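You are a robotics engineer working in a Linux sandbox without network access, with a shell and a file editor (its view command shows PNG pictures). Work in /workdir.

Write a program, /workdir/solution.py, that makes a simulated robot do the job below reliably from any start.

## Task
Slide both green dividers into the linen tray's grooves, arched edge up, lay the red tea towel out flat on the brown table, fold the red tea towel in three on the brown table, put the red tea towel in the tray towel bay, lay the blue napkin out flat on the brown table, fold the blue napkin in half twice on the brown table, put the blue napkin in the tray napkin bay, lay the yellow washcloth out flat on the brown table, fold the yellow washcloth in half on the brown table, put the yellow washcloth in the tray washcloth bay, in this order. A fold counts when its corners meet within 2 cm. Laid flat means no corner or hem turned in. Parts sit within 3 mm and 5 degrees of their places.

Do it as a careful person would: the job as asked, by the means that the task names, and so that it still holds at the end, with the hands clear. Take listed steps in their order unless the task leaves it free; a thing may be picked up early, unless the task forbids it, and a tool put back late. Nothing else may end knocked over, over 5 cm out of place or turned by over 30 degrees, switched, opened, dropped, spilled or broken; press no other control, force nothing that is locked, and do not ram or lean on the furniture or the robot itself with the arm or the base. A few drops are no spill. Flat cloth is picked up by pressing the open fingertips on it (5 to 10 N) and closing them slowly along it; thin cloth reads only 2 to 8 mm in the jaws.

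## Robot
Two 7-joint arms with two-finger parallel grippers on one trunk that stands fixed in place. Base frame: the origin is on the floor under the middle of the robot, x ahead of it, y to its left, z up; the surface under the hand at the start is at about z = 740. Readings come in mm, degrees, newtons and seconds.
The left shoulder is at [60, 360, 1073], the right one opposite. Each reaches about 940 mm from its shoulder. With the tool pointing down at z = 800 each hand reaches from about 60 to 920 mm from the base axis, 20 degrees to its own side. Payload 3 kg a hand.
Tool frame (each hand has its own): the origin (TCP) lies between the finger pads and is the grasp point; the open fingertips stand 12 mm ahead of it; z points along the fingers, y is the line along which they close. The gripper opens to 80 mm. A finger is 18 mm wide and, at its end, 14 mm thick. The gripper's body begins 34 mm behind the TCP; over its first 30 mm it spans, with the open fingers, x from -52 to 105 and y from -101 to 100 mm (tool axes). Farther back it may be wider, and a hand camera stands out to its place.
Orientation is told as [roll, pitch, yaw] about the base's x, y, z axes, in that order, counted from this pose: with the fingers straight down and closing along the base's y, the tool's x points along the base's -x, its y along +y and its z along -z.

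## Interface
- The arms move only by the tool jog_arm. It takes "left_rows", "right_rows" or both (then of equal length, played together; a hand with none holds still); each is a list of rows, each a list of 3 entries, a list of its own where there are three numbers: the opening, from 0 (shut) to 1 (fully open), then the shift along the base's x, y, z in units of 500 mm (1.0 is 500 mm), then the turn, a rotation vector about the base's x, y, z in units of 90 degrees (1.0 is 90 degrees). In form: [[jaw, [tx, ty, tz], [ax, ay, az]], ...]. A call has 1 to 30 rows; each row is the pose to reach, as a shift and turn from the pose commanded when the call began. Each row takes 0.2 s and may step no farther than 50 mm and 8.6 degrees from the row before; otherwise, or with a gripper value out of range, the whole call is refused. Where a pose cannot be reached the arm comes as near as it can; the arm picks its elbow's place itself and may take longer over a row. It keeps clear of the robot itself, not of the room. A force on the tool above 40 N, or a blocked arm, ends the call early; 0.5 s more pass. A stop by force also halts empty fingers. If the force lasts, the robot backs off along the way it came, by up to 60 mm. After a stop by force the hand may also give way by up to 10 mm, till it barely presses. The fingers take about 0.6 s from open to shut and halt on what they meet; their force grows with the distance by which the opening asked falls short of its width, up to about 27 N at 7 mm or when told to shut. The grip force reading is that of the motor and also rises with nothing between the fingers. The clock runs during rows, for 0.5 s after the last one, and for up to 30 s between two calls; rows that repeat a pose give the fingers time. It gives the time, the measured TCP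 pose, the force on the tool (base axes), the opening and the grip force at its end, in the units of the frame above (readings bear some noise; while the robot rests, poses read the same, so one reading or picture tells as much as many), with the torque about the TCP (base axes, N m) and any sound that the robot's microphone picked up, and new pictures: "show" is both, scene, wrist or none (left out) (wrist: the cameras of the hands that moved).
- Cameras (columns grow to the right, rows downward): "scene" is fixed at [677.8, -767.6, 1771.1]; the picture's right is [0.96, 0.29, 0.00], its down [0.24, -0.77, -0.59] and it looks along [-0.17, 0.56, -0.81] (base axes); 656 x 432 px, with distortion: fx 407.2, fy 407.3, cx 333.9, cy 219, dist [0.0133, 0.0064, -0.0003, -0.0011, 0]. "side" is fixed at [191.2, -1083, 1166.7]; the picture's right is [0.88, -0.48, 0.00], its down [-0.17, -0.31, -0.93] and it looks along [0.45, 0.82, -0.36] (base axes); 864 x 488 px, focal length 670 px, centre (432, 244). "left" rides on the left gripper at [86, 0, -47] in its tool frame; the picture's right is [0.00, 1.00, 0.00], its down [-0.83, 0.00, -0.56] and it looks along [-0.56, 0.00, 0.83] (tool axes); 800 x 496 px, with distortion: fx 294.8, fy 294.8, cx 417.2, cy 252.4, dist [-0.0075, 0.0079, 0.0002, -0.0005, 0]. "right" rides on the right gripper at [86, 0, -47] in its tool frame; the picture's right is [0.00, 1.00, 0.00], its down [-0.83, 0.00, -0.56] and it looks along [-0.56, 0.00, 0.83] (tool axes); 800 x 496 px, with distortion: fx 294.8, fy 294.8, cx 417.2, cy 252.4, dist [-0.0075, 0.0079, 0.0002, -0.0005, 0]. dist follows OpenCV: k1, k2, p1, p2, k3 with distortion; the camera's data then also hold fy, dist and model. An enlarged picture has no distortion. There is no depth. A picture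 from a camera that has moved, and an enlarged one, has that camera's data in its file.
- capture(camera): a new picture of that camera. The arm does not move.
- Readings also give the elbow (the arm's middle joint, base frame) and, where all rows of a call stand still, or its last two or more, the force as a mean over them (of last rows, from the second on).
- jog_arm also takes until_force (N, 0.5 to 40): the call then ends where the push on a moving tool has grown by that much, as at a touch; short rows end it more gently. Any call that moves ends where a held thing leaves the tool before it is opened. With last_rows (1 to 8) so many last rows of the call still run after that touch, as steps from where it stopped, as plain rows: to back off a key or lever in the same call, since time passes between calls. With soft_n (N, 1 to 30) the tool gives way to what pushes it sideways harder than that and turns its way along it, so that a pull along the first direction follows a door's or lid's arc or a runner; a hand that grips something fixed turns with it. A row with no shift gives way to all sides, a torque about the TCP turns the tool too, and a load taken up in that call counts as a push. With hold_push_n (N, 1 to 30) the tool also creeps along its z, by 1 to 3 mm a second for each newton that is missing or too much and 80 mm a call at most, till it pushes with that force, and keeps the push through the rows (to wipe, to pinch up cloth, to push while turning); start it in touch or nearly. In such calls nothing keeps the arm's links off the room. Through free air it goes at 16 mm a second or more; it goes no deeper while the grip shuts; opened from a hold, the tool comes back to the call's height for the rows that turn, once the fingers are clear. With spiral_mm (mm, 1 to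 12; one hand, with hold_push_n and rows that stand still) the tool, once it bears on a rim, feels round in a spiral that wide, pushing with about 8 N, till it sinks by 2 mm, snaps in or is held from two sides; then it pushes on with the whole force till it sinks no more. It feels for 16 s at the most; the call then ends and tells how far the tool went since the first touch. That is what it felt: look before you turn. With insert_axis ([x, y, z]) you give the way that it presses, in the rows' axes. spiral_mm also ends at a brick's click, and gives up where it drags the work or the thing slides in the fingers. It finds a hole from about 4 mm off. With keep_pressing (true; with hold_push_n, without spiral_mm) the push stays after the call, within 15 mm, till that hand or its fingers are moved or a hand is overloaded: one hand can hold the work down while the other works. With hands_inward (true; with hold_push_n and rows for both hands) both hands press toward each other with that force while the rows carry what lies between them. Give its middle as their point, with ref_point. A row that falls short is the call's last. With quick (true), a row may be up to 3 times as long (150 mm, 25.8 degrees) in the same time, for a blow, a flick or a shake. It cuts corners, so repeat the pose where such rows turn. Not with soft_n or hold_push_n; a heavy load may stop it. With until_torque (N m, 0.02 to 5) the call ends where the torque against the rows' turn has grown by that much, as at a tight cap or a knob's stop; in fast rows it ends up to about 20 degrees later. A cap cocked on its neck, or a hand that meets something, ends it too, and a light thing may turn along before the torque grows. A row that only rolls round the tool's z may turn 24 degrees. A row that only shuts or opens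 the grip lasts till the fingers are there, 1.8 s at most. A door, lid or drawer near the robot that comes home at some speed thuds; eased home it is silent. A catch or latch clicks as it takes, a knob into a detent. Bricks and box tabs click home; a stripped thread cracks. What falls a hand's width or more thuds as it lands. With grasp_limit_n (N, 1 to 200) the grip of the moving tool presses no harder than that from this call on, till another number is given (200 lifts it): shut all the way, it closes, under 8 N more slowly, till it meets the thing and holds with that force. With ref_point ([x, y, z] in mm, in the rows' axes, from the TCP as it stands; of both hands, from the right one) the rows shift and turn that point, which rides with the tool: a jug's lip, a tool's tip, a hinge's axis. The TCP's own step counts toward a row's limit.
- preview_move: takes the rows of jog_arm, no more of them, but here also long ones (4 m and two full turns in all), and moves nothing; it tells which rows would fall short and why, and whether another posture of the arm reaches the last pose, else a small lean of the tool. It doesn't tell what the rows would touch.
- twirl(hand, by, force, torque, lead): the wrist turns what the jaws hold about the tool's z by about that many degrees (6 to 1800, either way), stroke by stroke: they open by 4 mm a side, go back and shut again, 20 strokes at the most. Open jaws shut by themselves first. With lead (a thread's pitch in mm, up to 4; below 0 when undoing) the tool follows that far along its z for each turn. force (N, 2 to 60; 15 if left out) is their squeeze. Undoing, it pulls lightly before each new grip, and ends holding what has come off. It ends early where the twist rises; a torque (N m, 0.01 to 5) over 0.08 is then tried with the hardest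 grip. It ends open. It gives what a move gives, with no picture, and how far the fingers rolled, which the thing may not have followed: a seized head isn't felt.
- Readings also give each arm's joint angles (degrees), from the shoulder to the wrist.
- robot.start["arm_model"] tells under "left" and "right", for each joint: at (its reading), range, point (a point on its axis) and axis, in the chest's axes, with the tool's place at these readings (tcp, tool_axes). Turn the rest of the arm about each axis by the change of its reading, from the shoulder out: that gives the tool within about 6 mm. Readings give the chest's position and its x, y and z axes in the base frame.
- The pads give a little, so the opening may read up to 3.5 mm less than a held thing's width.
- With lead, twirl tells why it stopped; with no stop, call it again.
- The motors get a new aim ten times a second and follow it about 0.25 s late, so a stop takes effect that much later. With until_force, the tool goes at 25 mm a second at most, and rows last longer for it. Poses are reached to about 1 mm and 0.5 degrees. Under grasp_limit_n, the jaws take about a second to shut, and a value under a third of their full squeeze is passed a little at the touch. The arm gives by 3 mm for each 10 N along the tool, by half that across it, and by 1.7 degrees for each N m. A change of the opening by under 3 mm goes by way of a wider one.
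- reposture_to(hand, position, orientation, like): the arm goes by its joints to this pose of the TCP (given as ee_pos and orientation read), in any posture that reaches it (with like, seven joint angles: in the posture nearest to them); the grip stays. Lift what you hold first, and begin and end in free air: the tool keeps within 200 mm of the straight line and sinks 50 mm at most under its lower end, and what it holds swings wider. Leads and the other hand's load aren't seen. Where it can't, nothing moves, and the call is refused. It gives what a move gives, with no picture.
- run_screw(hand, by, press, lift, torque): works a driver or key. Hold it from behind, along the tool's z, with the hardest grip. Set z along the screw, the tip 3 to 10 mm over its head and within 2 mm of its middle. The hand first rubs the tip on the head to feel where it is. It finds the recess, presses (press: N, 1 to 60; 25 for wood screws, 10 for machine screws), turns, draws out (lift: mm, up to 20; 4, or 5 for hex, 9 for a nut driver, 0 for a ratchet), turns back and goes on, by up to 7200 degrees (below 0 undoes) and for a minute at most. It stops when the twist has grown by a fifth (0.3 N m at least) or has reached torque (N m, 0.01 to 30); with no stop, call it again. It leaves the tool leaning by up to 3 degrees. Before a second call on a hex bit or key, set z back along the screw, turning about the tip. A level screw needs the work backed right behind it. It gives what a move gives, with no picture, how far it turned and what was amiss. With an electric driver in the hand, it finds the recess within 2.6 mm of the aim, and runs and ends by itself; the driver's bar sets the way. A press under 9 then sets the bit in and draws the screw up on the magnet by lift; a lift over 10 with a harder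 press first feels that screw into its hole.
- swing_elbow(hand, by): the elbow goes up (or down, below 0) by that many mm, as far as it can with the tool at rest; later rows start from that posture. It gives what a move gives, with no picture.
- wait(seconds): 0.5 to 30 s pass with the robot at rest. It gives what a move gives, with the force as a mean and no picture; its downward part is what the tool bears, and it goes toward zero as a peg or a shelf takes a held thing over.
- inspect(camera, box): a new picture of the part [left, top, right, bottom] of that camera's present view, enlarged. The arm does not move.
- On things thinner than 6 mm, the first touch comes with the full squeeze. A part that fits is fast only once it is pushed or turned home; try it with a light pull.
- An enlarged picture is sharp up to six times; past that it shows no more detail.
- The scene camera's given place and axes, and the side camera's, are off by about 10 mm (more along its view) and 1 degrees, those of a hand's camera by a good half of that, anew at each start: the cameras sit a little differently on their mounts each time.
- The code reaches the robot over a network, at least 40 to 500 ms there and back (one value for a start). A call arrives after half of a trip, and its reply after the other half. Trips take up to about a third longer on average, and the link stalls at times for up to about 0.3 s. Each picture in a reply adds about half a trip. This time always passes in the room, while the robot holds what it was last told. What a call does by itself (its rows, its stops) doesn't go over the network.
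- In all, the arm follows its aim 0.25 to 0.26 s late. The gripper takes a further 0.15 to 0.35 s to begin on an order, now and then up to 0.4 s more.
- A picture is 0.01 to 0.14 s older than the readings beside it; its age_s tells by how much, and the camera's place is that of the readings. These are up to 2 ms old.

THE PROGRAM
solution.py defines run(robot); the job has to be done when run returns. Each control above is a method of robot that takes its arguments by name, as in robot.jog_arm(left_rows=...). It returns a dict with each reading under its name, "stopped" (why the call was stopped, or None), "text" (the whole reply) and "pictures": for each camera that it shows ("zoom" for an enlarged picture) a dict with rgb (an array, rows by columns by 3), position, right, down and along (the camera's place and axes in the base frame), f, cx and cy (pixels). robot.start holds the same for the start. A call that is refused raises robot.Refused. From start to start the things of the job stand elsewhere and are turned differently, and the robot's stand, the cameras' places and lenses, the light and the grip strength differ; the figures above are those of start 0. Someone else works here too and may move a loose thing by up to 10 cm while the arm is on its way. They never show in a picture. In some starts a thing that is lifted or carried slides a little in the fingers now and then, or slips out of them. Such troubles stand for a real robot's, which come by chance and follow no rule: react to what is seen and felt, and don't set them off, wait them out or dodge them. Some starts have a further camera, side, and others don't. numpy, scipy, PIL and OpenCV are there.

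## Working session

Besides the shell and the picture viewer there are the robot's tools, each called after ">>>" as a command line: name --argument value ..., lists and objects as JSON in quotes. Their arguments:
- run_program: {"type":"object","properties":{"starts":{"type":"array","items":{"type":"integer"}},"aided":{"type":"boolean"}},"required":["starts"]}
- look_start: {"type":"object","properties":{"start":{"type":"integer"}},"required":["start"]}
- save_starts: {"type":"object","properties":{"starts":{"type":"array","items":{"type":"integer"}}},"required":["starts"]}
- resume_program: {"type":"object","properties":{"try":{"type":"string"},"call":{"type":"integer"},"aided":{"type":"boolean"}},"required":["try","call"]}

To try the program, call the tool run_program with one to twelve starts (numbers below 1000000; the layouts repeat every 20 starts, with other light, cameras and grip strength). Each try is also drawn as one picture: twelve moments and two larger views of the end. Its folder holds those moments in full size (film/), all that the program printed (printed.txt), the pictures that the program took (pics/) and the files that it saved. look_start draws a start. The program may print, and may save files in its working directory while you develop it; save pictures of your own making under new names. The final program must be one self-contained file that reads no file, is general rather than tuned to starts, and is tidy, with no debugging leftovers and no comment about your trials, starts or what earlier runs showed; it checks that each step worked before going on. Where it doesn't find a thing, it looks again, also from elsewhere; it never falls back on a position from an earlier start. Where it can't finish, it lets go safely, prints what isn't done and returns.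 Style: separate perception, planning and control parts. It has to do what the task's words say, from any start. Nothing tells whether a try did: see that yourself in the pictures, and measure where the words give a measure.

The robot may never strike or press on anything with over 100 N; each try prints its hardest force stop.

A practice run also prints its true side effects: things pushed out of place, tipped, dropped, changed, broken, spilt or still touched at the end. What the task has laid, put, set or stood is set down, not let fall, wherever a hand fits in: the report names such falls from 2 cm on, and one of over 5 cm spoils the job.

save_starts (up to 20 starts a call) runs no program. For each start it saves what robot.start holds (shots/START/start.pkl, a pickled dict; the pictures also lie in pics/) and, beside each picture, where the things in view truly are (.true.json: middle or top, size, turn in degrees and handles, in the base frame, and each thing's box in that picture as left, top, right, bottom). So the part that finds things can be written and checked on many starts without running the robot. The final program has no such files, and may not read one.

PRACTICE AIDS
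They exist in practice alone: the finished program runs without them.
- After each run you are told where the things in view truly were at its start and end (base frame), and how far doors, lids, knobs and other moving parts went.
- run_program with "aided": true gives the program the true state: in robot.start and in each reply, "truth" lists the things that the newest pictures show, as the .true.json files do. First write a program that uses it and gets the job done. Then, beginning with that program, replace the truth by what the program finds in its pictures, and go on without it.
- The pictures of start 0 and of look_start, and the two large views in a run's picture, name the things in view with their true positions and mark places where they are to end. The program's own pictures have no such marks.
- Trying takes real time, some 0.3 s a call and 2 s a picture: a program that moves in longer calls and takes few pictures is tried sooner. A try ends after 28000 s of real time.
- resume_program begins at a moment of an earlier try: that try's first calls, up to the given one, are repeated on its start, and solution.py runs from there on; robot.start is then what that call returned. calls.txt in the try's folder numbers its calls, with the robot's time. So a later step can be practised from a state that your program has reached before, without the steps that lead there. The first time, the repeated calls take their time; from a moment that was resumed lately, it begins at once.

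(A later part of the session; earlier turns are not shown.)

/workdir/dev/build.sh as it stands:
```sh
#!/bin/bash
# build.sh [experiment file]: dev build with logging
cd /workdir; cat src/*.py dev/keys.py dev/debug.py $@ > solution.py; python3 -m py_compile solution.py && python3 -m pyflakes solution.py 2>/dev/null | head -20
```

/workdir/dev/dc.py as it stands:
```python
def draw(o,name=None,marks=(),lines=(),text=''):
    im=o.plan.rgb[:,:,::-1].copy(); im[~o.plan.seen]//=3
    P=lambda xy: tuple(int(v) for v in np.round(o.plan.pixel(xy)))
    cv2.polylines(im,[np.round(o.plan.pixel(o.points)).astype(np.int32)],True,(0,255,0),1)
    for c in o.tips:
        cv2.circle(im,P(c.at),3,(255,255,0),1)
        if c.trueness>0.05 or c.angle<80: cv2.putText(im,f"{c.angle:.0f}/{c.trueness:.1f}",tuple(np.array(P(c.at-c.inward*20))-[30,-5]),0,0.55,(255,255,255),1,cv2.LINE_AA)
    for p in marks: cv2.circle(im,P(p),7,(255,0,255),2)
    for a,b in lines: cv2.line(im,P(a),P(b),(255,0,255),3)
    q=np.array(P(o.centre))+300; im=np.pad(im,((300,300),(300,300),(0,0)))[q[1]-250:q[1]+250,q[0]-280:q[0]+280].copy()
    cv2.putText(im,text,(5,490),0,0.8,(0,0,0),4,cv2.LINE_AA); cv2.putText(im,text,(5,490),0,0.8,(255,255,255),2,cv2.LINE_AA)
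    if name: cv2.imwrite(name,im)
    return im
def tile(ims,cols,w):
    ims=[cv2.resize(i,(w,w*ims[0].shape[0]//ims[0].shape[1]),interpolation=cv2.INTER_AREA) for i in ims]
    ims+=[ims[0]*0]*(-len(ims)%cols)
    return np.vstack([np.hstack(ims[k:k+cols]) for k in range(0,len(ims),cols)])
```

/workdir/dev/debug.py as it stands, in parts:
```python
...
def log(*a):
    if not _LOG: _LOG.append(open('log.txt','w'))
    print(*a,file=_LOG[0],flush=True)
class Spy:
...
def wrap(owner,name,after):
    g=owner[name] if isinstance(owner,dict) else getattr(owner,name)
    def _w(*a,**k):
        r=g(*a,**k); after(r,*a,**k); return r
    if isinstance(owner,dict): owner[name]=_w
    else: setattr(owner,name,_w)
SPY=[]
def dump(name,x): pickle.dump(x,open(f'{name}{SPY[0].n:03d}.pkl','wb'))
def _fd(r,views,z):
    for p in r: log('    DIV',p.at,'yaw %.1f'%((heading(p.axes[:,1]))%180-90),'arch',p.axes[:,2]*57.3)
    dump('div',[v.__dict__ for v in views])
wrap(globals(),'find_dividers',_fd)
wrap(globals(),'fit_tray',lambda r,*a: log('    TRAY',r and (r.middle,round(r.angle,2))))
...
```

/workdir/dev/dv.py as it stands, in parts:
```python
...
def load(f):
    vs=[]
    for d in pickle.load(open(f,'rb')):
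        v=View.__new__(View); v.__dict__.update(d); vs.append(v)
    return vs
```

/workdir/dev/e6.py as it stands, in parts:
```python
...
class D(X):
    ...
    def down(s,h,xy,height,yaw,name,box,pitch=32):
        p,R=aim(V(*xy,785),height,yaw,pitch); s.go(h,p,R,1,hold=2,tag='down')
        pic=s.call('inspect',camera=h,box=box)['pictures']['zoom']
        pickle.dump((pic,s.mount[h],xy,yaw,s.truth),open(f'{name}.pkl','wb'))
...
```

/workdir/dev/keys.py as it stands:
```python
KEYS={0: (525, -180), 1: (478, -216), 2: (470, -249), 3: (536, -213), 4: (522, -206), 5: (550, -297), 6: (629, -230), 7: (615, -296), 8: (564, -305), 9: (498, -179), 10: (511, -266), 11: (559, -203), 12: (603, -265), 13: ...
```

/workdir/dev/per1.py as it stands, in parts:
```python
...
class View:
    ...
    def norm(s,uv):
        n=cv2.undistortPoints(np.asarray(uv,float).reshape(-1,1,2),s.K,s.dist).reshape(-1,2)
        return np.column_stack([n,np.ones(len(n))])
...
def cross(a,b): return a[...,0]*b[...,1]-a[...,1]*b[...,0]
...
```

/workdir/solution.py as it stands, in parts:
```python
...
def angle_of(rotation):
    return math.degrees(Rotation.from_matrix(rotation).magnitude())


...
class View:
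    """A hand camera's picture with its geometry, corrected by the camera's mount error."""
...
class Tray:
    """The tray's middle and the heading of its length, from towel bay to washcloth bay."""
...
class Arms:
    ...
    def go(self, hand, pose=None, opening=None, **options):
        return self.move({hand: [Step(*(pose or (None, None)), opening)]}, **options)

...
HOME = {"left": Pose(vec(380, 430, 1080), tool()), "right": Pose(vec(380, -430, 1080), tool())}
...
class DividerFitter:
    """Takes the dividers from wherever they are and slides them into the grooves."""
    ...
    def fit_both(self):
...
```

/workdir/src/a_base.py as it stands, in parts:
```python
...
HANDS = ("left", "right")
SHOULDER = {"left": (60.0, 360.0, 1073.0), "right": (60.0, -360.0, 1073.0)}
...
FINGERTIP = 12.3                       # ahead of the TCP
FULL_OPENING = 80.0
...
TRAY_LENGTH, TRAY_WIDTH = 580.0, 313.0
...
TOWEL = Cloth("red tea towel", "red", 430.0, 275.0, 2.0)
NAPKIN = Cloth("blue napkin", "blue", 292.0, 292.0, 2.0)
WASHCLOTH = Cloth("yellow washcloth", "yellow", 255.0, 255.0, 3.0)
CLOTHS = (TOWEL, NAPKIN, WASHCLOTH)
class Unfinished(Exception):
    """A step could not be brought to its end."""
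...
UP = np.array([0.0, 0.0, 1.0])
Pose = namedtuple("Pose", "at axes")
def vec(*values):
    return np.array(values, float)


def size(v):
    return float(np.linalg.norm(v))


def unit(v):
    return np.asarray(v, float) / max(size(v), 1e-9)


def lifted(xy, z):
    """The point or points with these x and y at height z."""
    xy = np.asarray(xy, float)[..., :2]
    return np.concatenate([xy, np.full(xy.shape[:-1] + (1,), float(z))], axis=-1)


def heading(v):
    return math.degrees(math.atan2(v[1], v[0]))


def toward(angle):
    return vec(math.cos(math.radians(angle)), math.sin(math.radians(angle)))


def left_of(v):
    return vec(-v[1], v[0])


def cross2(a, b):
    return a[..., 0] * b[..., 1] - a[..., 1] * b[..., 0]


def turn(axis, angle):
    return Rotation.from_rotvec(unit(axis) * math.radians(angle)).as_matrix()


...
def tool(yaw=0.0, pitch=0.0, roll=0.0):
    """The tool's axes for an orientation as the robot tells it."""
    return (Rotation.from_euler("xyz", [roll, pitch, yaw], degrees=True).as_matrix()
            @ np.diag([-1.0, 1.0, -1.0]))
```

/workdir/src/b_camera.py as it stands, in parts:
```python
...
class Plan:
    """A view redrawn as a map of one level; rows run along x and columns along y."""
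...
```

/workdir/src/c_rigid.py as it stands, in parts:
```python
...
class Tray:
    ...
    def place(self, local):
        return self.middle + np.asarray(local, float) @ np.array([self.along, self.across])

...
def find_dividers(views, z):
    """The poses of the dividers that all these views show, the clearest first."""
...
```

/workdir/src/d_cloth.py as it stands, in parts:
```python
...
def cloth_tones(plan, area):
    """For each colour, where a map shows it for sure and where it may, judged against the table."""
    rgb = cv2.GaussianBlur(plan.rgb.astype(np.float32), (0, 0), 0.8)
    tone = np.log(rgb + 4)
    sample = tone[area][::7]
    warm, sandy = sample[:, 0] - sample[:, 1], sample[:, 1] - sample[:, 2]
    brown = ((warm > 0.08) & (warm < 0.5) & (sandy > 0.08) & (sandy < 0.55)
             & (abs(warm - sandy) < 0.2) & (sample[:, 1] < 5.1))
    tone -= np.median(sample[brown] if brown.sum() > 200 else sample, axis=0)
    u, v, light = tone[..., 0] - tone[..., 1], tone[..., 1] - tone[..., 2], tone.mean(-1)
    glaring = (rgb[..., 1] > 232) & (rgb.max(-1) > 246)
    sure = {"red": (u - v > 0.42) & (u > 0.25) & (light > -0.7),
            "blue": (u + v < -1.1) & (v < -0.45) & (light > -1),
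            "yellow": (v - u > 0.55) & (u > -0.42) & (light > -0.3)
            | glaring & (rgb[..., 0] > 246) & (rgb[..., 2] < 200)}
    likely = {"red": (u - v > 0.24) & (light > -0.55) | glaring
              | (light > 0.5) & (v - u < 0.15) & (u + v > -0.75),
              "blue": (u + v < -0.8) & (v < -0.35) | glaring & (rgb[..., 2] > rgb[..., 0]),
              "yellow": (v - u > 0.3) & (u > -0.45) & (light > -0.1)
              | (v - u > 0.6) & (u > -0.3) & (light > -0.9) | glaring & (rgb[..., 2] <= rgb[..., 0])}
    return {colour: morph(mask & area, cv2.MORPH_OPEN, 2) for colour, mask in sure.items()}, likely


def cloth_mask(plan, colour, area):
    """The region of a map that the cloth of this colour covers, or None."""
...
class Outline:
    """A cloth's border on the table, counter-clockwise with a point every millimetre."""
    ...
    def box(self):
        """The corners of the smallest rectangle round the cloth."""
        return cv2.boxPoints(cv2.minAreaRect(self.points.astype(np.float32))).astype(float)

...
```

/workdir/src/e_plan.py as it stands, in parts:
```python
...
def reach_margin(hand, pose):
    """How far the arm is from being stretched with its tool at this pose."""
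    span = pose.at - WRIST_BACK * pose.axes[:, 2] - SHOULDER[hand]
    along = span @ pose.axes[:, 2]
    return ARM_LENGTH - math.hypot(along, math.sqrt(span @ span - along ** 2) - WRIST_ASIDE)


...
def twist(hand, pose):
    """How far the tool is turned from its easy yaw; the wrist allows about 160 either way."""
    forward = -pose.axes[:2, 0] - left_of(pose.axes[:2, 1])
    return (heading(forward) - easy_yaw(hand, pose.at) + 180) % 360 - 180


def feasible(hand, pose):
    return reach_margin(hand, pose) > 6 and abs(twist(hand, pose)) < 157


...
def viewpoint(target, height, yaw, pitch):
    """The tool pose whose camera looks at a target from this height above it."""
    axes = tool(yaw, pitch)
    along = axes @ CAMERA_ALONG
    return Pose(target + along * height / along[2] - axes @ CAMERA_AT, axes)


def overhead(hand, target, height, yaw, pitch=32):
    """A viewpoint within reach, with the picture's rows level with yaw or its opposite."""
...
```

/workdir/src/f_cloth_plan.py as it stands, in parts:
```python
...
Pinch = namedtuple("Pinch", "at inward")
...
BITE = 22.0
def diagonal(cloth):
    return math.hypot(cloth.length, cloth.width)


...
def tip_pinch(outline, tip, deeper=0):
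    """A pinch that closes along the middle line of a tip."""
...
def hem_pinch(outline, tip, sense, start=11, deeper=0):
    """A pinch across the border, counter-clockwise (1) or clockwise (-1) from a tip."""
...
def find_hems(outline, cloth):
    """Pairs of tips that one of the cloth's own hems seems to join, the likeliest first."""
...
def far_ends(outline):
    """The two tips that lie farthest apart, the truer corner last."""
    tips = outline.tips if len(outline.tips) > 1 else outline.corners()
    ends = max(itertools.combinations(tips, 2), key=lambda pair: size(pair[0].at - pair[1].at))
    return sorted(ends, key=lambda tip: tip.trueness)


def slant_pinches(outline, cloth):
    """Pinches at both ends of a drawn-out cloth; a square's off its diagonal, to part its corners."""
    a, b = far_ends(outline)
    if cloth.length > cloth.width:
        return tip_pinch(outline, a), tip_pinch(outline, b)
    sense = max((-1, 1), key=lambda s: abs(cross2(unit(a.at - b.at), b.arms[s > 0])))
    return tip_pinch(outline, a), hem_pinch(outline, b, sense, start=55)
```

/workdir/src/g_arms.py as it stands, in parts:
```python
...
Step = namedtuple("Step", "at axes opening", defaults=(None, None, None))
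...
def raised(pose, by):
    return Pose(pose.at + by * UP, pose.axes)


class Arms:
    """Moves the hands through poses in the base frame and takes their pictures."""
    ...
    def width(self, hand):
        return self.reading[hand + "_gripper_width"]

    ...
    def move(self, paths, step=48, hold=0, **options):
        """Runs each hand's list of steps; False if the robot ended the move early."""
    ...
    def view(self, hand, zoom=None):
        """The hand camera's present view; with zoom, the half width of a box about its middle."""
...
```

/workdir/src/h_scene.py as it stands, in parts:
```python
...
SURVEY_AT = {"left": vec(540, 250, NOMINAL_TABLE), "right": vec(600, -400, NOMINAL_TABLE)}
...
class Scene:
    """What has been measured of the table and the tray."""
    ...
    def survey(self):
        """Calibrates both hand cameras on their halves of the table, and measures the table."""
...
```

View /workdir/v/a.png

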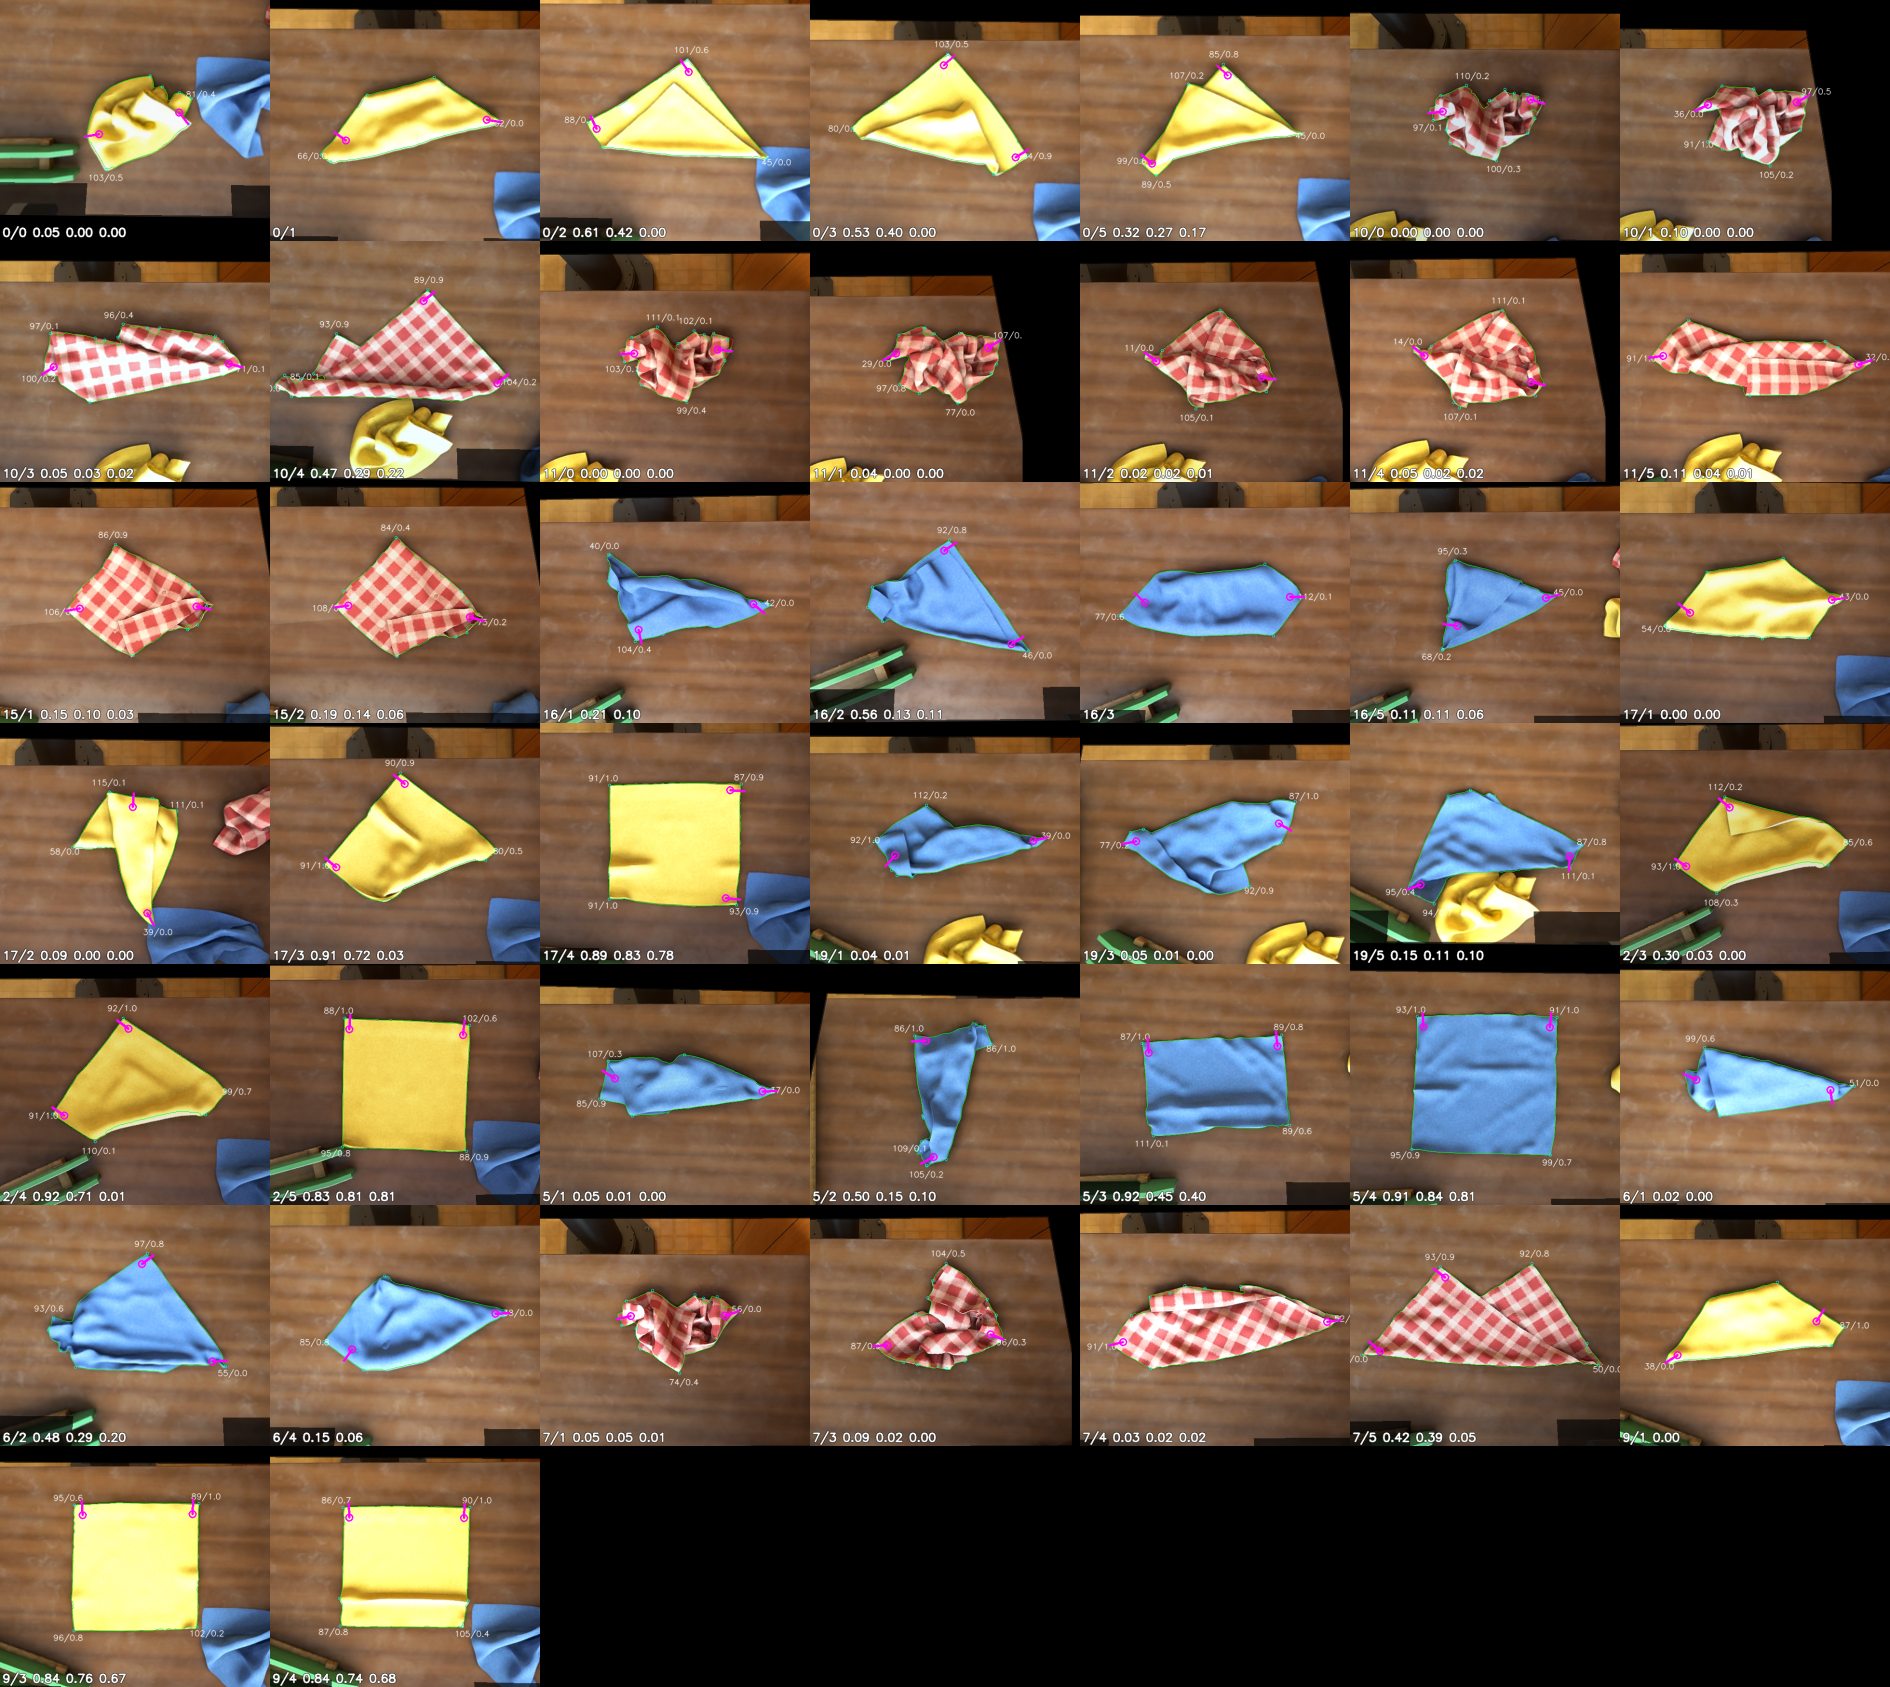

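```bash
cd /workdir && python3 - <<'EOF'
s=open('src/d_cloth.py').read()
s=s.replace('''              | (v - u > 0.6) & (u > -0.3) & (light > -0.9) | glaring & (rgb[..., 2] <= rgb[..., 0])}''','''              | (v - u > 0.6) & (u > -0.3) & (light > -0.9)
              | (glaring | (light > 0.6) & (u < -0.08)) & (rgb[..., 2] <= rgb[..., 0])}''')
open('src/d_cloth.py','w').write(s)
EOF
cat >> src/f_cloth_plan.py <<'EOF'


def middle_pinch(outline, a, b):
    """A pinch across the border, halfway between two neighbouring corners."""
    arc = outline.arc(a.index, b.index)
    inward = left_of(unit(b.at - a.at))
    return Pinch(arc[len(arc) // 2] + BITE * inward, inward)


# ======================================================================================
# Planning: the hands' poses and paths for cloth
# ======================================================================================

Grip = namedtuple("Grip", "pinch yaw pose")


def tip_pose(xy, z, axes):
    """The tool pose that has the fingertips at this place."""
    return Pose(lifted(xy, z) - FINGERTIP * axes[:, 2], axes)


def leaning(hand, pose, most=50):
    """The pose with the fingers slanted away from the shoulder as far as reach demands."""
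    axis = np.cross(lifted(pose.at - SHOULDER[hand], 0), UP)
    for angle in range(0, most + 1, 2):
        leant = Pose(pose.at, turn(axis, angle) @ pose.axes)
        if reach_margin(hand, leant) > 15:
            break
    return leant


def plan_grip(hand, pinch, z, outward=None):
    """How a hand can make a pinch at height z, with its camera outward if that is given; or None."""
    options = []
    for yaw, lean in itertools.product(heading(pinch.inward) + vec(90, -90), (0, 8, -8, 16, -16)):
        pose = tip_pose(pinch.at, z + 7 * abs(math.sin(math.radians(lean))),
                        turn(lifted(pinch.inward, 0), lean) @ tool(yaw))
        if feasible(hand, pose) and feasible(hand, raised(pose, 60)) and reach_margin(hand, pose) > 14:
            cost = abs(lean) / 8 + abs(twist(hand, pose)) / 200
            options.append((cost + (0 if outward is None else 4 * toward(yaw) @ outward), Grip(pinch, yaw, pose)))
    return min(options, key=lambda option: option[0])[1] if options else None


def body_extent(yaw, way):
    """How far an upright gripper's body reaches from its fingers in this direction."""
    ahead = toward(yaw) @ way
    return max(52 * ahead, -105 * ahead) + 101 * abs(cross2(toward(yaw), way))


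def plan_pair(pinches, z):
    """The two hands' grips for two pinches, the cloth's body on the far side if possible; or None."""
    options = []
    for left, right in (pinches, pinches[::-1]):
        way = unit(left.at - right.at)
        grips = {"left": plan_grip("left", left, z, way), "right": plan_grip("right", right, z, -way)}
        if way[1] > -0.25 and all(grips.values()) and size(left.at - right.at) > 20 + (
                body_extent(grips["left"].yaw, -way) + body_extent(grips["right"].yaw, way)):
            options.append((way[1] + (cross2(left.inward + right.inward, way) > 0), grips))
    return max(options, key=lambda option: option[0])[1] if options else None


def pair_steps(grips, middle, z, span, bearing=90.0, tilt=0.0):
    """Both hands' poses with their line, right to left, at this bearing and the fingers tilted ahead."""
    swing = bearing - heading(grips["left"].pinch.at - grips["right"].pinch.at)
    slant = turn(lifted(toward(bearing), 0), -tilt)
    return {hand: tip_pose(middle + sign * span / 2 * toward(bearing), z, slant @ tool(grips[hand].yaw + swing))
            for hand, sign in zip(HANDS, (1, -1))}


def in_step(*stages):
    """Paths for the hands from a list of poses that they are to pass together."""
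    return {hand: [stage[hand] for stage in stages] for hand in stages[0]}


def fold_arc(start, end, z, end_z, count=10):
    """Fingertip places along the arch that carries a hem over without pulling on the rest."""
    height = 0.4 * size(end - start)
    for angle in np.linspace(0, math.pi, count + 1)[1:]:
        share = (1 - math.cos(angle)) / 2
        yield start + share * (end - start), z + share * (end_z - z) + height * math.sin(angle)
EOF
cat > src/j_cloth.py <<'EOF'

# ======================================================================================
# Control: handling cloth
# ======================================================================================

ASIDE = {"left": Pose(vec(300, 480, 1090), tool(-45)), "right": Pose(vec(300, -480, 1090), tool(45))}


class ClothHands:
    """The elementary moves on cloth: look, pinch, let go, trail, spread and turn over."""

    OPENING, SWEEP, PRESS = 36.0, 1.0, 7.0
    WIPE, GAP = 0.0, 4.0

    def __init__(self, arms, scene):
        self.arms, self.scene, self.z = arms, scene, scene.table_z
        self.places = {}

    # Looking.

    def outline_in(self, view, cloth, around):
        plan = Plan(view, around, 430, self.z + cloth.thick)
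        x, y = np.moveaxis(plan.xy, -1, 0)
        area = (x > self.scene.near_x + 3) & (x < self.scene.near_x + 690) & (y < self.scene.wall_y - 4)
        mask = cloth_mask(plan, cloth.colour, area & (y > self.scene.tray.middle[1] + TRAY_WIDTH / 2 + 12))
        return None if mask is None else Outline(plan, mask)

    def view_of(self, spot, yaw=0):
        hand = "left" if spot[1] > -60 else "right"
        target = lifted((spot[0], min(spot[1], self.scene.wall_y - 190)), self.z)
        pose = viewpoint(target + 110 * lifted(toward(yaw), 0), 500, yaw, 24)
        if not feasible(hand, pose):
            pose = overhead(hand, target, 500, yaw, 20)
        self.work({hand: [Step(*pose, FULL_OPENING)]}, hold=2)
        return self.arms.view(hand, 0.95)

    def look(self, cloth):
        """The cloth's whole outline, from above where it was last seen or put, or else elsewhere."""
        near = self.scene.near_x
        spot, others = self.places[cloth], [vec(near + 200, 100), vec(near + 380, 380), vec(near + 250, -200)]
        for attempt in range(7):
            outline = self.outline_in(self.view_of(spot, -90 * (attempt % 3 == 2)), cloth, spot)
            if outline and not outline.cut_off:
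                self.places[cloth] = outline.centre
                return outline
            spot = outline.box().mean(0) if outline else others[attempt % 3]
        raise Unfinished(f"the {cloth.name} was not found")

    # Holding.

    def work(self, paths, **options):
        """Moves these hands while an idle one goes out of their way."""
        count = len(next(iter(paths.values())))
        idle = {hand: [Step(*ASIDE[hand], FULL_OPENING)] * count for hand in HANDS
                if hand not in paths and size(self.arms.aim[hand].at - ASIDE[hand].at) > 20}
        return self.arms.move({**paths, **idle}, **options)

    def holding(self, hands):
        return all(0.7 < self.arms.width(hand) < 22 for hand in hands)

    def pinch(self, grips):
        """Presses the fingertips down and sweeps the outer one along the table to the inner one."""
        arms, opening = self.arms, self.OPENING

        def poses(left_open, height):
            return {hand: Pose(grip.pose.at - lifted(grip.pinch.inward, 0) * (
                opening / 2 - self.SWEEP * (opening - left_open) / 2) + height * UP, grip.pose.axes)
                    for hand, grip in grips.items()}

        def stage(height):
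            return {hand: Step(*leaning(hand, pose) if height > 60 else pose, opening)
                    for hand, pose in poses(opening, height).items()}

        if not (self.work(in_step(stage(130))) and arms.move(in_step(stage(50), stage(9)), step=30, hold=1)):
            self.let_go(grips)
            return False
        closing = [{hand: Step(lifted(pose.at, arms.aim[hand].at[2]), None, max(left_open, 0))
                    for hand, pose in poses(min(left_open + opening / 6, opening), 0).items()}
                   for left_open in opening * vec(6, 6, 6, 6, 5, 4, 3, 2, 1, 0, -1) / 6]
        if not arms.move(in_step(*closing), hold=1, hold_push_n=self.PRESS, insert_axis=[0, 0, -1]):
            arms.move({hand: [Step(opening=0)] for hand in grips}, hold=1)
        if not self.holding(grips):
            self.let_go(grips)
        return self.holding(grips)

    def let_go(self, hands, onward=None):
        """Opens the hands and lifts them, after a stroke onward that tips the held hem over."""
        arms = self.arms
        arms.move({hand: [Step(opening=self.OPENING)] for hand in hands})
        shift = lifted(self.WIPE * onward, 0) if onward is not None else np.zeros(3)
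        arms.move({hand: [Step(arms.aim[hand].at + shift), Step(arms.aim[hand].at + shift + 25 * UP),
                          leaning(hand, Pose(arms.aim[hand].at + shift + 110 * UP, arms.aim[hand].axes))]
                   for hand in hands}, step=30)

    def carry(self, paths, **options):
        """Moves hands that hold cloth; if one loses it, the others put it down."""
        if self.arms.move(paths, **options) and self.holding(paths):
            return True
        self.arms.move({hand: [leaning(hand, Pose(lifted(self.arms.aim[hand].at, self.z + 90),
                                                  self.arms.aim[hand].axes), 20)] for hand in paths})
        self.let_go(paths)
        return False

    def one_grip(self, pinch):
        """The grip of the hand that reaches a pinch better, by that hand's name; or None."""
        if pinch.at[1] > self.scene.wall_y - 125:
            return None
        grips = {hand: plan_grip(hand, pinch, self.z) for hand in HANDS}
        hands = [hand for hand in HANDS if grips[hand]]
        hand = max(hands, key=lambda hand: reach_margin(hand, grips[hand].pose), default=None)
        return hand and {hand: grips[hand]}

    # Moves.

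    def shift(self, cloth, grips, spot):
        """Lifts a heap of cloth and puts it down at a spot."""
        (hand, grip), = grips.items()
        if not self.pinch(grips):
            return False
        self.places[cloth] = spot
        path = [tip_pose(grip.pinch.at, self.z + 240, tool(grip.yaw)), tip_pose(spot, self.z + 240, tool(-90)),
                tip_pose(spot, self.z + 25, tool(-90))]
        if not self.carry({hand: [leaning(hand, pose) for pose in path]}):
            return False
        self.let_go(grips)
        return True

    def trail(self, cloth, grips):
        """Lets the cloth hang from one pinch and draws it out along the table's near side."""
        (hand, grip), = grips.items()
        if not self.pinch(grips):
            return False
        length, way = diagonal(cloth), vec(0, 1 if hand == "left" else -1)
        middle = self.places[cloth] = vec(self.scene.near_x + 135, 60)
        end, yaw = middle + way * length / 2, -90 * way[1] - 45 * way[1]
        start = end - way * (length + 60)

        def at(xy, height, yaw=yaw):
            return leaning(hand, tip_pose(xy, self.z + height, tool(yaw)))

        if not (self.carry({hand: [at(grip.pinch.at, 0.7 * length, grip.yaw), at(start, length + 15)]}, hold=3)
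                and self.carry({hand: [at(start + 60 * way, length - 35), at(end - 35 * way, 25), at(end, 5)]},
                               step=36)):
            return False
        self.let_go(grips, way)
        return True

    def spread(self, cloth, grips, slack):
        """Lifts the cloth by two pinches, pulls them taut and lays it down toward the robot."""
        arms, scene = self.arms, self.scene
        if not self.pinch(grips):
            return False
        left, right = (arms.pose(hand).at[:2] for hand in HANDS)
        span, bearing = size(left - right), heading(left - right)
        drop = cloth.length if span < 1.15 * cloth.width else cloth.width
        breadth = max(span + 22, cloth.width)
        end = vec(scene.near_x + 48, min(scene.rest_y + 20 + breadth / 2, scene.wall_y - 240 - breadth / 2))
        self.places[cloth] = end + (drop / 2 - BITE, 0)

        def at(run, height, span, tilt):
            return pair_steps(grips, end + (run, 0), self.z + height, span, tilt=tilt)

        run = next(run for run in np.arange(1.3 * drop + 60, 0, -10) if all(
            reach_margin(hand, pose) > 12 for hand, pose in at(run, drop + 20, span + slack, 35).items()))
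        up = pair_steps(grips, (left + right) / 2, self.z + 0.6 * drop, span - 12, bearing)
        over = pair_steps(grips, ((left + right) / 2 + end + (run, 0)) / 2, self.z + drop + 20, span - 12,
                          (bearing + 90) / 2, 15)
        up, over = ({hand: leaning(hand, pose) for hand, pose in stage.items()} for stage in (up, over))
        if not self.carry(in_step(up, over, at(run, drop + 20, span - 12, 35)), step=40):
            return False
        arms.move(in_step(at(run, drop + 20, span + slack, 35)), step=5, until_force=3)
        span = arms.pose("left").at[1] - arms.pose("right").at[1] - 4
        if not self.carry(in_step(at(run, drop + 10, span, 35), at(run - 50, drop - 40, span, 35),
                                  at(45, 22, span, 12), at(0, self.GAP, span, 0)), step=34):
            return False
        self.let_go(grips, vec(-1, 0))
        return True

    def turn_over(self, cloth, grips, targets, layers):
        """Carries pinched hem over to the targets, on a cloth that is so many layers thick there."""
        if not self.pinch(grips):
            return False
        end_z = self.z + layers * cloth.thick + self.GAP
        paths = {hand: [leaning(hand, tip_pose(xy, z, tool(grip.yaw)), 16)
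                        for xy, z in fold_arc(self.arms.pose(hand).at[:2], targets[hand], self.z, end_z)]
                 for hand, grip in grips.items()}
        if not self.carry(paths, step=26, hold=1):
            return False
        self.let_go(grips, next(iter(grips.values())).pinch.inward)
        return True
EOF
cat > src/k_linen.py <<'EOF'

# ======================================================================================
# Control: one cloth from heap to bay
# ======================================================================================

class Linen:
    """Spreads, folds and stows the cloths, judging each move by a new look."""

    def __init__(self, arms, scene):
        self.arms, self.scene, self.z = arms, scene, scene.table_z
        self.hands = ClothHands(arms, scene)
        self.waiting = list(CLOTHS)
        for cloth in CLOTHS:
            outline = self.hands.outline_in(scene.first_views["left"], cloth, SURVEY_AT["left"])
            self.hands.places[cloth] = outline.centre if outline else SURVEY_AT["left"][:2]

    def make_room(self, cloth):
        """Moves the cloths that wait their turn to free spots along the wall."""
        scene, places = self.scene, self.hands.places
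        for other in self.waiting:
            for _ in range(3):
                free = [spot for spot in (vec(scene.near_x + run, scene.wall_y - 135) for run in (430, 160))
                        if all(size(spot - places[one]) > 200 for one in self.waiting if one is not other)]
                if other is cloth or not free or places[other][1] > scene.wall_y - 185:
                    break
                outline = self.hands.look(other)
                deep = ndimage.distance_transform_edt(outline.mask) > 25
                spots = outline.plan.xy[deep]
                pinch = Pinch(spots[np.argmin(np.linalg.norm(spots - outline.centre, axis=1))], vec(1, 0))
                grip = plan_grip("left", pinch, self.z)
                if grip:
                    self.hands.shift(other, {"left": grip}, free[0])

    def flatten(self, cloth):
        last, stalls, best = None, 0, 0
        for _ in range(24):
            self.make_room(cloth)
            outline = self.hands.look(cloth)
            if is_flat(outline, cloth):
                return outline
            stalls, best = (0, outline.area) if outline.area > 1.05 * best else (stalls + 1, best)
            if stalls > 2:
                stalls = best = 0
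                last = self.draw_out(cloth, outline, None)
            else:
                last = self.open_out(cloth, outline, last)
        raise Unfinished(f"the {cloth.name} would not lie flat")

    def open_out(self, cloth, outline, last):
        for hem in find_hems(outline, cloth):
            if hem.score < (0.35 if last == "trail" else 0.2):
                break
            grips = plan_pair((hem_pinch(outline, hem.first, 1), hem_pinch(outline, hem.second, -1)), self.z)
            if grips:
                return "hem" if self.hands.spread(cloth, grips, 30) else None
        a, b = far_ends(outline)
        if last == "trail" and size(a.at - b.at) > 0.68 * diagonal(cloth):
            grips = plan_pair(slant_pinches(outline, cloth), self.z)
            if grips:
                return "slant" if self.hands.spread(cloth, grips, 70) else last
        return self.draw_out(cloth, outline, last)

    def draw_out(self, cloth, outline, last):
        for tip in sorted(outline.tips, key=lambda tip: -tip.trueness - size(tip.at - outline.centre) / 200):
            grips = self.hands.one_grip(tip_pinch(outline, tip))
            if grips:
                return "trail" if self.hands.trail(cloth, grips) else None
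        raise Unfinished(f"the {cloth.name} lies out of reach")

    def fold(self, cloth, outline, way, share, layers):
        """Turns the hem that lies farthest along a way over, by a share of the cloth's extent."""
        corners = outline.corners()
        k = max(range(4), key=lambda k: (corners[k - 1].at + corners[k].at) @ way)
        before, a, b, after = (corners[(k + n) % 4] for n in (-2, -1, 0, 1))
        a_to, b_to = a.at + share * (before.at - a.at), b.at + share * (after.at - b.at)
        if size(a.at - b.at) > 170:
            grips = plan_pair((hem_pinch(outline, a, 1), hem_pinch(outline, b, -1)), self.z)
        else:
            grips = self.hands.one_grip(middle_pinch(outline, a, b))
        along, along_to = unit(b.at - a.at), unit(b_to - a_to)
        targets = {hand: (a_to + b_to) / 2 + (grip.pinch.at - (a.at + b.at) / 2) @ along * along_to
                   - LANDING * BITE * left_of(along_to) for hand, grip in grips.items()}
        return self.hands.turn_over(cloth, grips, targets, layers)


LANDING = 1.0


def is_flat(outline, cloth):
    corners = outline.corners()
    sides = [size(corners[k].at - corners[k - 1].at) for k in range(4)]
    if cloth.length > cloth.width:
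        sides = np.roll(sides, 1 - np.argmax(sides) % 2)
    return (min(tip.trueness for tip in corners) > 0.3
            and abs(np.array(sides) - (cloth.width, cloth.length) * 2).max() < 14)
EOF
cat > dev/dbg2.py <<'EOF'
# ---- cloth dev hooks
def snap(arms,hands,tag):
    for h in hands:
        p=SPY[0].r.inspect(camera=h,box=[267,230,567,416])['pictures']['zoom']
        cv2.imwrite(f'f{SPY[0].n:03d}_{tag}_{h[0]}.jpg',cv2.resize(p['rgb'][:,:,::-1],(400,248),interpolation=cv2.INTER_AREA))
LAST={}
def _looked(o,s,cloth):
    c=o.corners(); sides=[round(size(c[k].at-c[k-1].at)) for k in range(4)]
    H=find_hems(o,cloth)
    log('   LOOK',cloth.colour,'area %.3f'%(o.area/cloth.length/cloth.width),'sides',sides,'true',[round(t.trueness,2) for t in c],'hems',[round(h.score,2) for h in H[:3]],'at',o.centre)
    LAST.update(o=o,name=f'o{SPY[0].n:03d}.jpg',text=' '.join(map(str,sides)))
    draw(o,LAST['name'],text=LAST['text'])
    if SAVE: pickle.dump((cv2.imencode('.png',o.plan.rgb)[1],o.plan.origin,np.packbits(o.plan.seen),cloth.colour,s.scene.near_x,s.scene.wall_y),open(f'p{SPY[0].n:03d}.pkl','wb'))
SAVE=True; SNAP=False
wrap(ClothHands,'look',_looked)
def _pinched(r,s,grips):
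    who=sys._getframe(2).f_code.co_name; P=[g.pinch for g in grips.values()]
    log('   PINCH',who,r,[s.arms.width(h) for h in grips])
    if LAST: draw(LAST['o'],LAST['name'],marks=[p.at for p in P],lines=[(p.at,p.at-30*p.inward) for p in P],text=LAST['text']+' '+who[:6]+('' if r else ' X'))
wrap(ClothHands,'pinch',_pinched)
def quick_scene(robot):
    arms=Arms(robot); scene=Scene(arms); scene.survey()
    found=find_dividers([scene.first_views['right']],scene.table_z+35)
    T=[t for n,t in SPY[0].T.items() if 'divider' in n and 'rest' not in n]
    scene.rest_y=max(t['middle'][1] if 'middle' in t else t['top'][1] for t in T)+125
    log('scene',scene.table_z,scene.near_x,scene.wall_y,scene.rest_y)
    return arms,scene
def truth(cloth):
    t=SPY[0].T.get(cloth.name); log('   TRUTH',{k:v for k,v in t.items() if k not in('name','box')})
EOF
cat > dev/x2.py <<'EOF'
def EXP(robot,key):
    global BITE
    cloth=CLOTHS[key%3]; var=(key//3)%4
    BITE,ClothHands.OPENING,ClothHands.SWEEP=[(22,36,1),(14,26,1),(30,40,0),(22,36,0)][var]
    ClothHands.WIPE=[0,0,0,20][var]
    arms,scene=quick_scene(robot); L=Linen(arms,scene); H=L.hands
    if key%3==2:
        for c in CLOTHS[:2]: L.waiting.remove(c)
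        L.waiting=[CLOTHS[2],CLOTHS[1],CLOTHS[0]]
    if key%3==1: L.waiting=[CLOTHS[1],CLOTHS[0],CLOTHS[2]]
    lg=ClothHands.let_go
    def let_go(s,hands,onward=None):
        big=LAST and LAST['o'].area>0.6*cloth.length*cloth.width or LAST.get('fold')
        if big: snap(arms,list(hands)[:1],'held')
        lg(s,hands,onward)
        if big: snap(arms,list(hands)[:1],'free')
    ClothHands.let_go=let_go
    lk=ClothHands.look; n=[0]
    def look(s,c):
        n[0]+=c is cloth
        if n[0]>9 and not LAST.get('fold'): raise Unfinished('enough')
        return lk(s,c)
    ClothHands.look=look
    global is_flat
    def is_flat(o,c):
        cs=o.corners(); b=o.box(); sides=sorted([size(b[0]-b[1]),size(b[1]-b[2])])
        ok=min(t.trueness for t in cs)>0.2 and o.area>0.94*sides[0]*sides[1] and sides[0]>0.93*c.width and sides[1]>0.9*c.length
        return ok and (c is not TOWEL or np.ptp(b[:,0])>np.ptp(b[:,1]))
    o=L.flatten(cloth); truth(cloth); LAST['fold']=1
    steps={TOWEL:[((1,0),2/3,1),((-1,0),1,2)],NAPKIN:[((1,0),1,1),((0,1),1,2)],WASHCLOTH:[((1,0),1,1)]}[cloth]
    for way,share,layers in steps:
        L.fold(cloth,o,vec(*way),share,layers); H.places[cloth]=o.centre; o=H.look(cloth); truth(cloth)
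EOF
sed -i 's#dev/debug.py \$@#dev/debug.py dev/dc.py dev/dbg2.py $@#' dev/build.sh && dev/build.sh dev/x2.py; ls shots/0/pics | head -20; python3 -c "
import json;d=json.load(open('shots/0/pics/000_scene.true.json'))
for t in (d if isinstance(d,list) else d.get('things',d)): print(t)" | cut -c1-330
```

```text
000_left.json
000_left.png
000_left.true.json
000_right.json
000_right.png
000_right.true.json
000_scene.json
000_scene.png
000_scene.true.json
000_side.json
000_side.png
000_side.true.json
{'name': 'tray divider', 'centre': [779.0, -143.0, 771.0], 'size': [10.0, 292.0, 52.0], 'yaw': 1.0, 'tilt': 0, 'foot_top_z': [745.0, 797.0], 'box': [425, 218, 445, 314]}
{'name': 'tray divider', 'centre': [827.0, -142.0, 771.0], 'size': [10.0, 292.0, 52.0], 'yaw': 1.0, 'tilt': 0, 'foot_top_z': [745.0, 797.0], 'box': [444, 222, 462, 319]}
{'name': 'red tea towel', 'centre': [449.0, 341.0, 761.0], 'corners': [[400.0, 239.0, 753.0], [491.0, 260.0, 741.0], [467.0, 422.0, 741.0], [400.0, 454.0, 747.0]], 'top_z': 804.0, 'box': [368, 109, 384, 149]}
{'name': 'brown table', 'top': [655.0, -60.0, 740.0], 'size': [1370.0, 700.0], 'yaw': 90.0}
{'name': 'tray towel bay', 'top': [434.0, -480.0, 748.0], 'size': [290.0, 175.0], 'yaw': 90.0}
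{'name': 'blue napkin', 'centre': [675.0, 374.0, 756.0], 'corners': [[594.0, 247.0, 741.0], [720.0, 255.0, 745.0], [741.0, 446.0, 750.0], [629.0, 450.0, 770.0]], 'top_z': 791.0, 'box': [397, 112, 461, 164]}
{'name': 'tray napkin bay', 'top': [625.0, -480.0, 748.0], 'size': [290.0, 184.0], 'yaw': 90.0}
{'name': 'yellow washcloth', 'centre': [716.0, 123.0, 758.0], 'corners': [[634.0, 149.0, 743.0], [679.0, 44.0, 743.0], [822.0, 59.0, 756.0], [725.0, 230.0, 763.0]], 'top_z': 796.0, 'box': [402, 165, 459, 217]}
{'name': 'tray washcloth bay', 'top': [817.0, -480.0, 748.0], 'size': [290.0, 175.0], 'yaw': 90.0}
{'name': 'slotted rest', 'centre': [803.0, -142.0, 750.0], 'size': [180.0, 80.0, 20.0], 'yaw': -89.0, 'tilt': 0, 'foot_top_z': [740.0, 760.0], 'box': [423, 237, 462, 302]}
{'name': 'linen tray', 'centre': [625.0, -480.0, 762.0], 'size': [580.0, 314.0, 45.0], 'yaw': 0.0, 'tilt': 0, 'foot_top_z': [740.0, 785.0], 'box': [208, 277, 483, 442]}
```

```bash
cd /workdir && python3 - <<'EOF'
s=open('dev/dbg2.py').read()
old=s[s.index('    found=find_dividers'):s.index("    log('scene'")]
s=s.replace(old,'''    arms.go("left", HOME["left"]); DividerFitter(arms, scene).fit_both()
''')
open('dev/dbg2.py','w').write(s)
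s=open('dev/debug.py').read()
s=s.replace("    dump('div',[v.__dict__ for v in views])\n","")
open('dev/debug.py','w').write(s)
EOF
dev/build.sh dev/x2.py; cat > dev/dry.py <<'EOF'
# dry run of the cloth moves against a perfect fake robot, on a saved outline
import sys,pickle,glob,numpy as np
src=open('/workdir/solution.py').read(); exec(src)
os.chdir('/tmp')
class Fake:
    Refused=Exception
    def __init__(s):
        s.start=pickle.load(open('/workdir/shots/0/start.pkl','rb')); s.r=dict(s.start); s.P={h:Pose(vec(*s.start[h+'_ee_pos']),tool()) for h in HANDS}; s.worst=[]
    def jog_arm(s,**kw):
        n=0
        for h in HANDS:
            rows=kw.get(h+'_rows')
            if not rows: continue
            b=s.P[h]; prev=b; n=len(rows); assert n<=30
            for j,t,a in rows:
                p=Pose(b.at+500*vec(*t),Rotation.from_rotvec(vec(*a)*90,degrees=True).as_matrix()@b.axes)
                assert 0<=j<=1 and size(p.at-prev.at)<=50 and angle_of(p.axes@prev.axes.T)<=8.6,(j,size(p.at-prev.at),angle_of(p.axes@prev.axes.T)); prev=p
                if reach_margin(h,p)<3 or abs(twist(h,p))>158: s.worst.append((sys._getframe(3).f_code.co_name,h,p.at.round(),round(reach_margin(h,p)),round(twist(h,p))))
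            s.P[h]=p; s.r[h+'_ee_pos']=p.at.tolist(); s.r[h+'_orientation']=Rotation.from_matrix(p.axes@np.diag([-1.,1,-1])).as_euler('xyz',degrees=True).tolist(); s.r[h+'_gripper_width']=max(80*j,2)
        s.r['t']+=0.2*n+0.8; s.r['stopped']=None
        return dict(s.r)
if __name__=='__main__':
  C={c.colour:c for c in CLOTHS}
  for f in sorted(glob.glob('/workdir/runs/005_start*/p*.pkl'))[::3]:
    fk=Fake(); sp=Spy(fk); SPY[:]=[sp]; arms=Arms(sp); sc=Scene(arms); sc.table_z,sc.near_x,sc.wall_y,sc.rest_y,sc.tray=740,300,628,-30,Tray((625,-480),0)
    p,m,c,off,colour=pickle.load(open(f,'rb')); sc.first_views['left']=View(p,m); L=Linen(arms,sc); cl=C[colour]
    o=L.hands.outline_in(View(p,m),cl,c); L.hands.view_of(o.centre); t0=fk.r['t']
    r=L.open_out(cl,o,'trail'); t1=fk.r['t']
    if o.area>0.85*cl.length*cl.width: L.fold(cl,o,vec(1,0),1,1)
    print(f[18:],colour,r,round(t1-t0),round(fk.r['t']-t1),len(fk.worst),min(fk.worst,key=lambda w:w[3]) if fk.worst else '')
EOF
python3 dev/dry.py
```

```text
Traceback (most recent call last):
  File "/workdir/dev/dry.py", line 27, in <module>
    o=L.hands.outline_in(View(p,m),cl,c); L.hands.view_of(o.centre); t0=fk.r['t']
                                          ~~~~~~~~~~~~~~~^^^^^^^^^^
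  File "<string>", line 1274, in view_of
  File "<string>", line 974, in view
  File "<string>", line 962, in picture
  File "<string>", line 1544, in f
AttributeError: 'Fake' object has no attribute 'inspect'
```

```bash
cd /workdir && python3 - <<'EOF'
s=open('dev/dry.py').read()
s=s.replace("    def jog_arm(s,**kw):","    def inspect(s,**kw): return {'pictures':{'zoom':s.start['pictures']['left']}}\n    def jog_arm(s,**kw):")
open('dev/dry.py','w').write(s)
EOF
python3 dev/dry.py
```

```text
start0/p008.pkl red trail 22 0 0 
start0/p037.pkl yellow hem 21 0 0 
start0/p064.pkl yellow slant 21 0 0 
start10/p024.pkl red trail 22 0 0 
start10/p055.pkl red slant 21 0 0 
start11/p008.pkl blue trail 21 0 0 
start11/p034.pkl red trail 24 0 0 
start11/p064.pkl red trail 21 0 0 
start15/p016.pkl yellow trail 21 0 0 
start15/p044.pkl red trail 22 0 0 
start15/p065.pkl red trail 22 0 0 
start16/p024.pkl blue trail 21 0 0 
start16/p055.pkl blue slant 22 0 0 
start17/p008.pkl red trail 22 0 0 
start17/p037.pkl yellow trail 20 0 0 
start17/p069.pkl yellow hem 23 15 0 
start19/p024.pkl blue trail 21 0 0 
start19/p055.pkl blue slant 22 0 0 
start2/p008.pkl red trail 22 0 0 
start2/p036.pkl yellow trail 21 0 0 
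start2/p064.pkl yellow hem 21 15 0 
start5/p024.pkl blue trail 21 0 0 
start5/p056.pkl blue hem 21 0 0 
start6/p008.pkl red trail 22 0 0 
start6/p034.pkl blue slant 23 0 0 
start6/p062.pkl blue slant 22 0 0 
start7/p016.pkl yellow trail 21 0 0 
start7/p041.pkl red trail 23 0 0 
start7/p072.pkl red hem 23 0 0 
start9/p026.pkl yellow slant 22 0 0 
start9/p059.pkl yellow hem 21 15 0 
```

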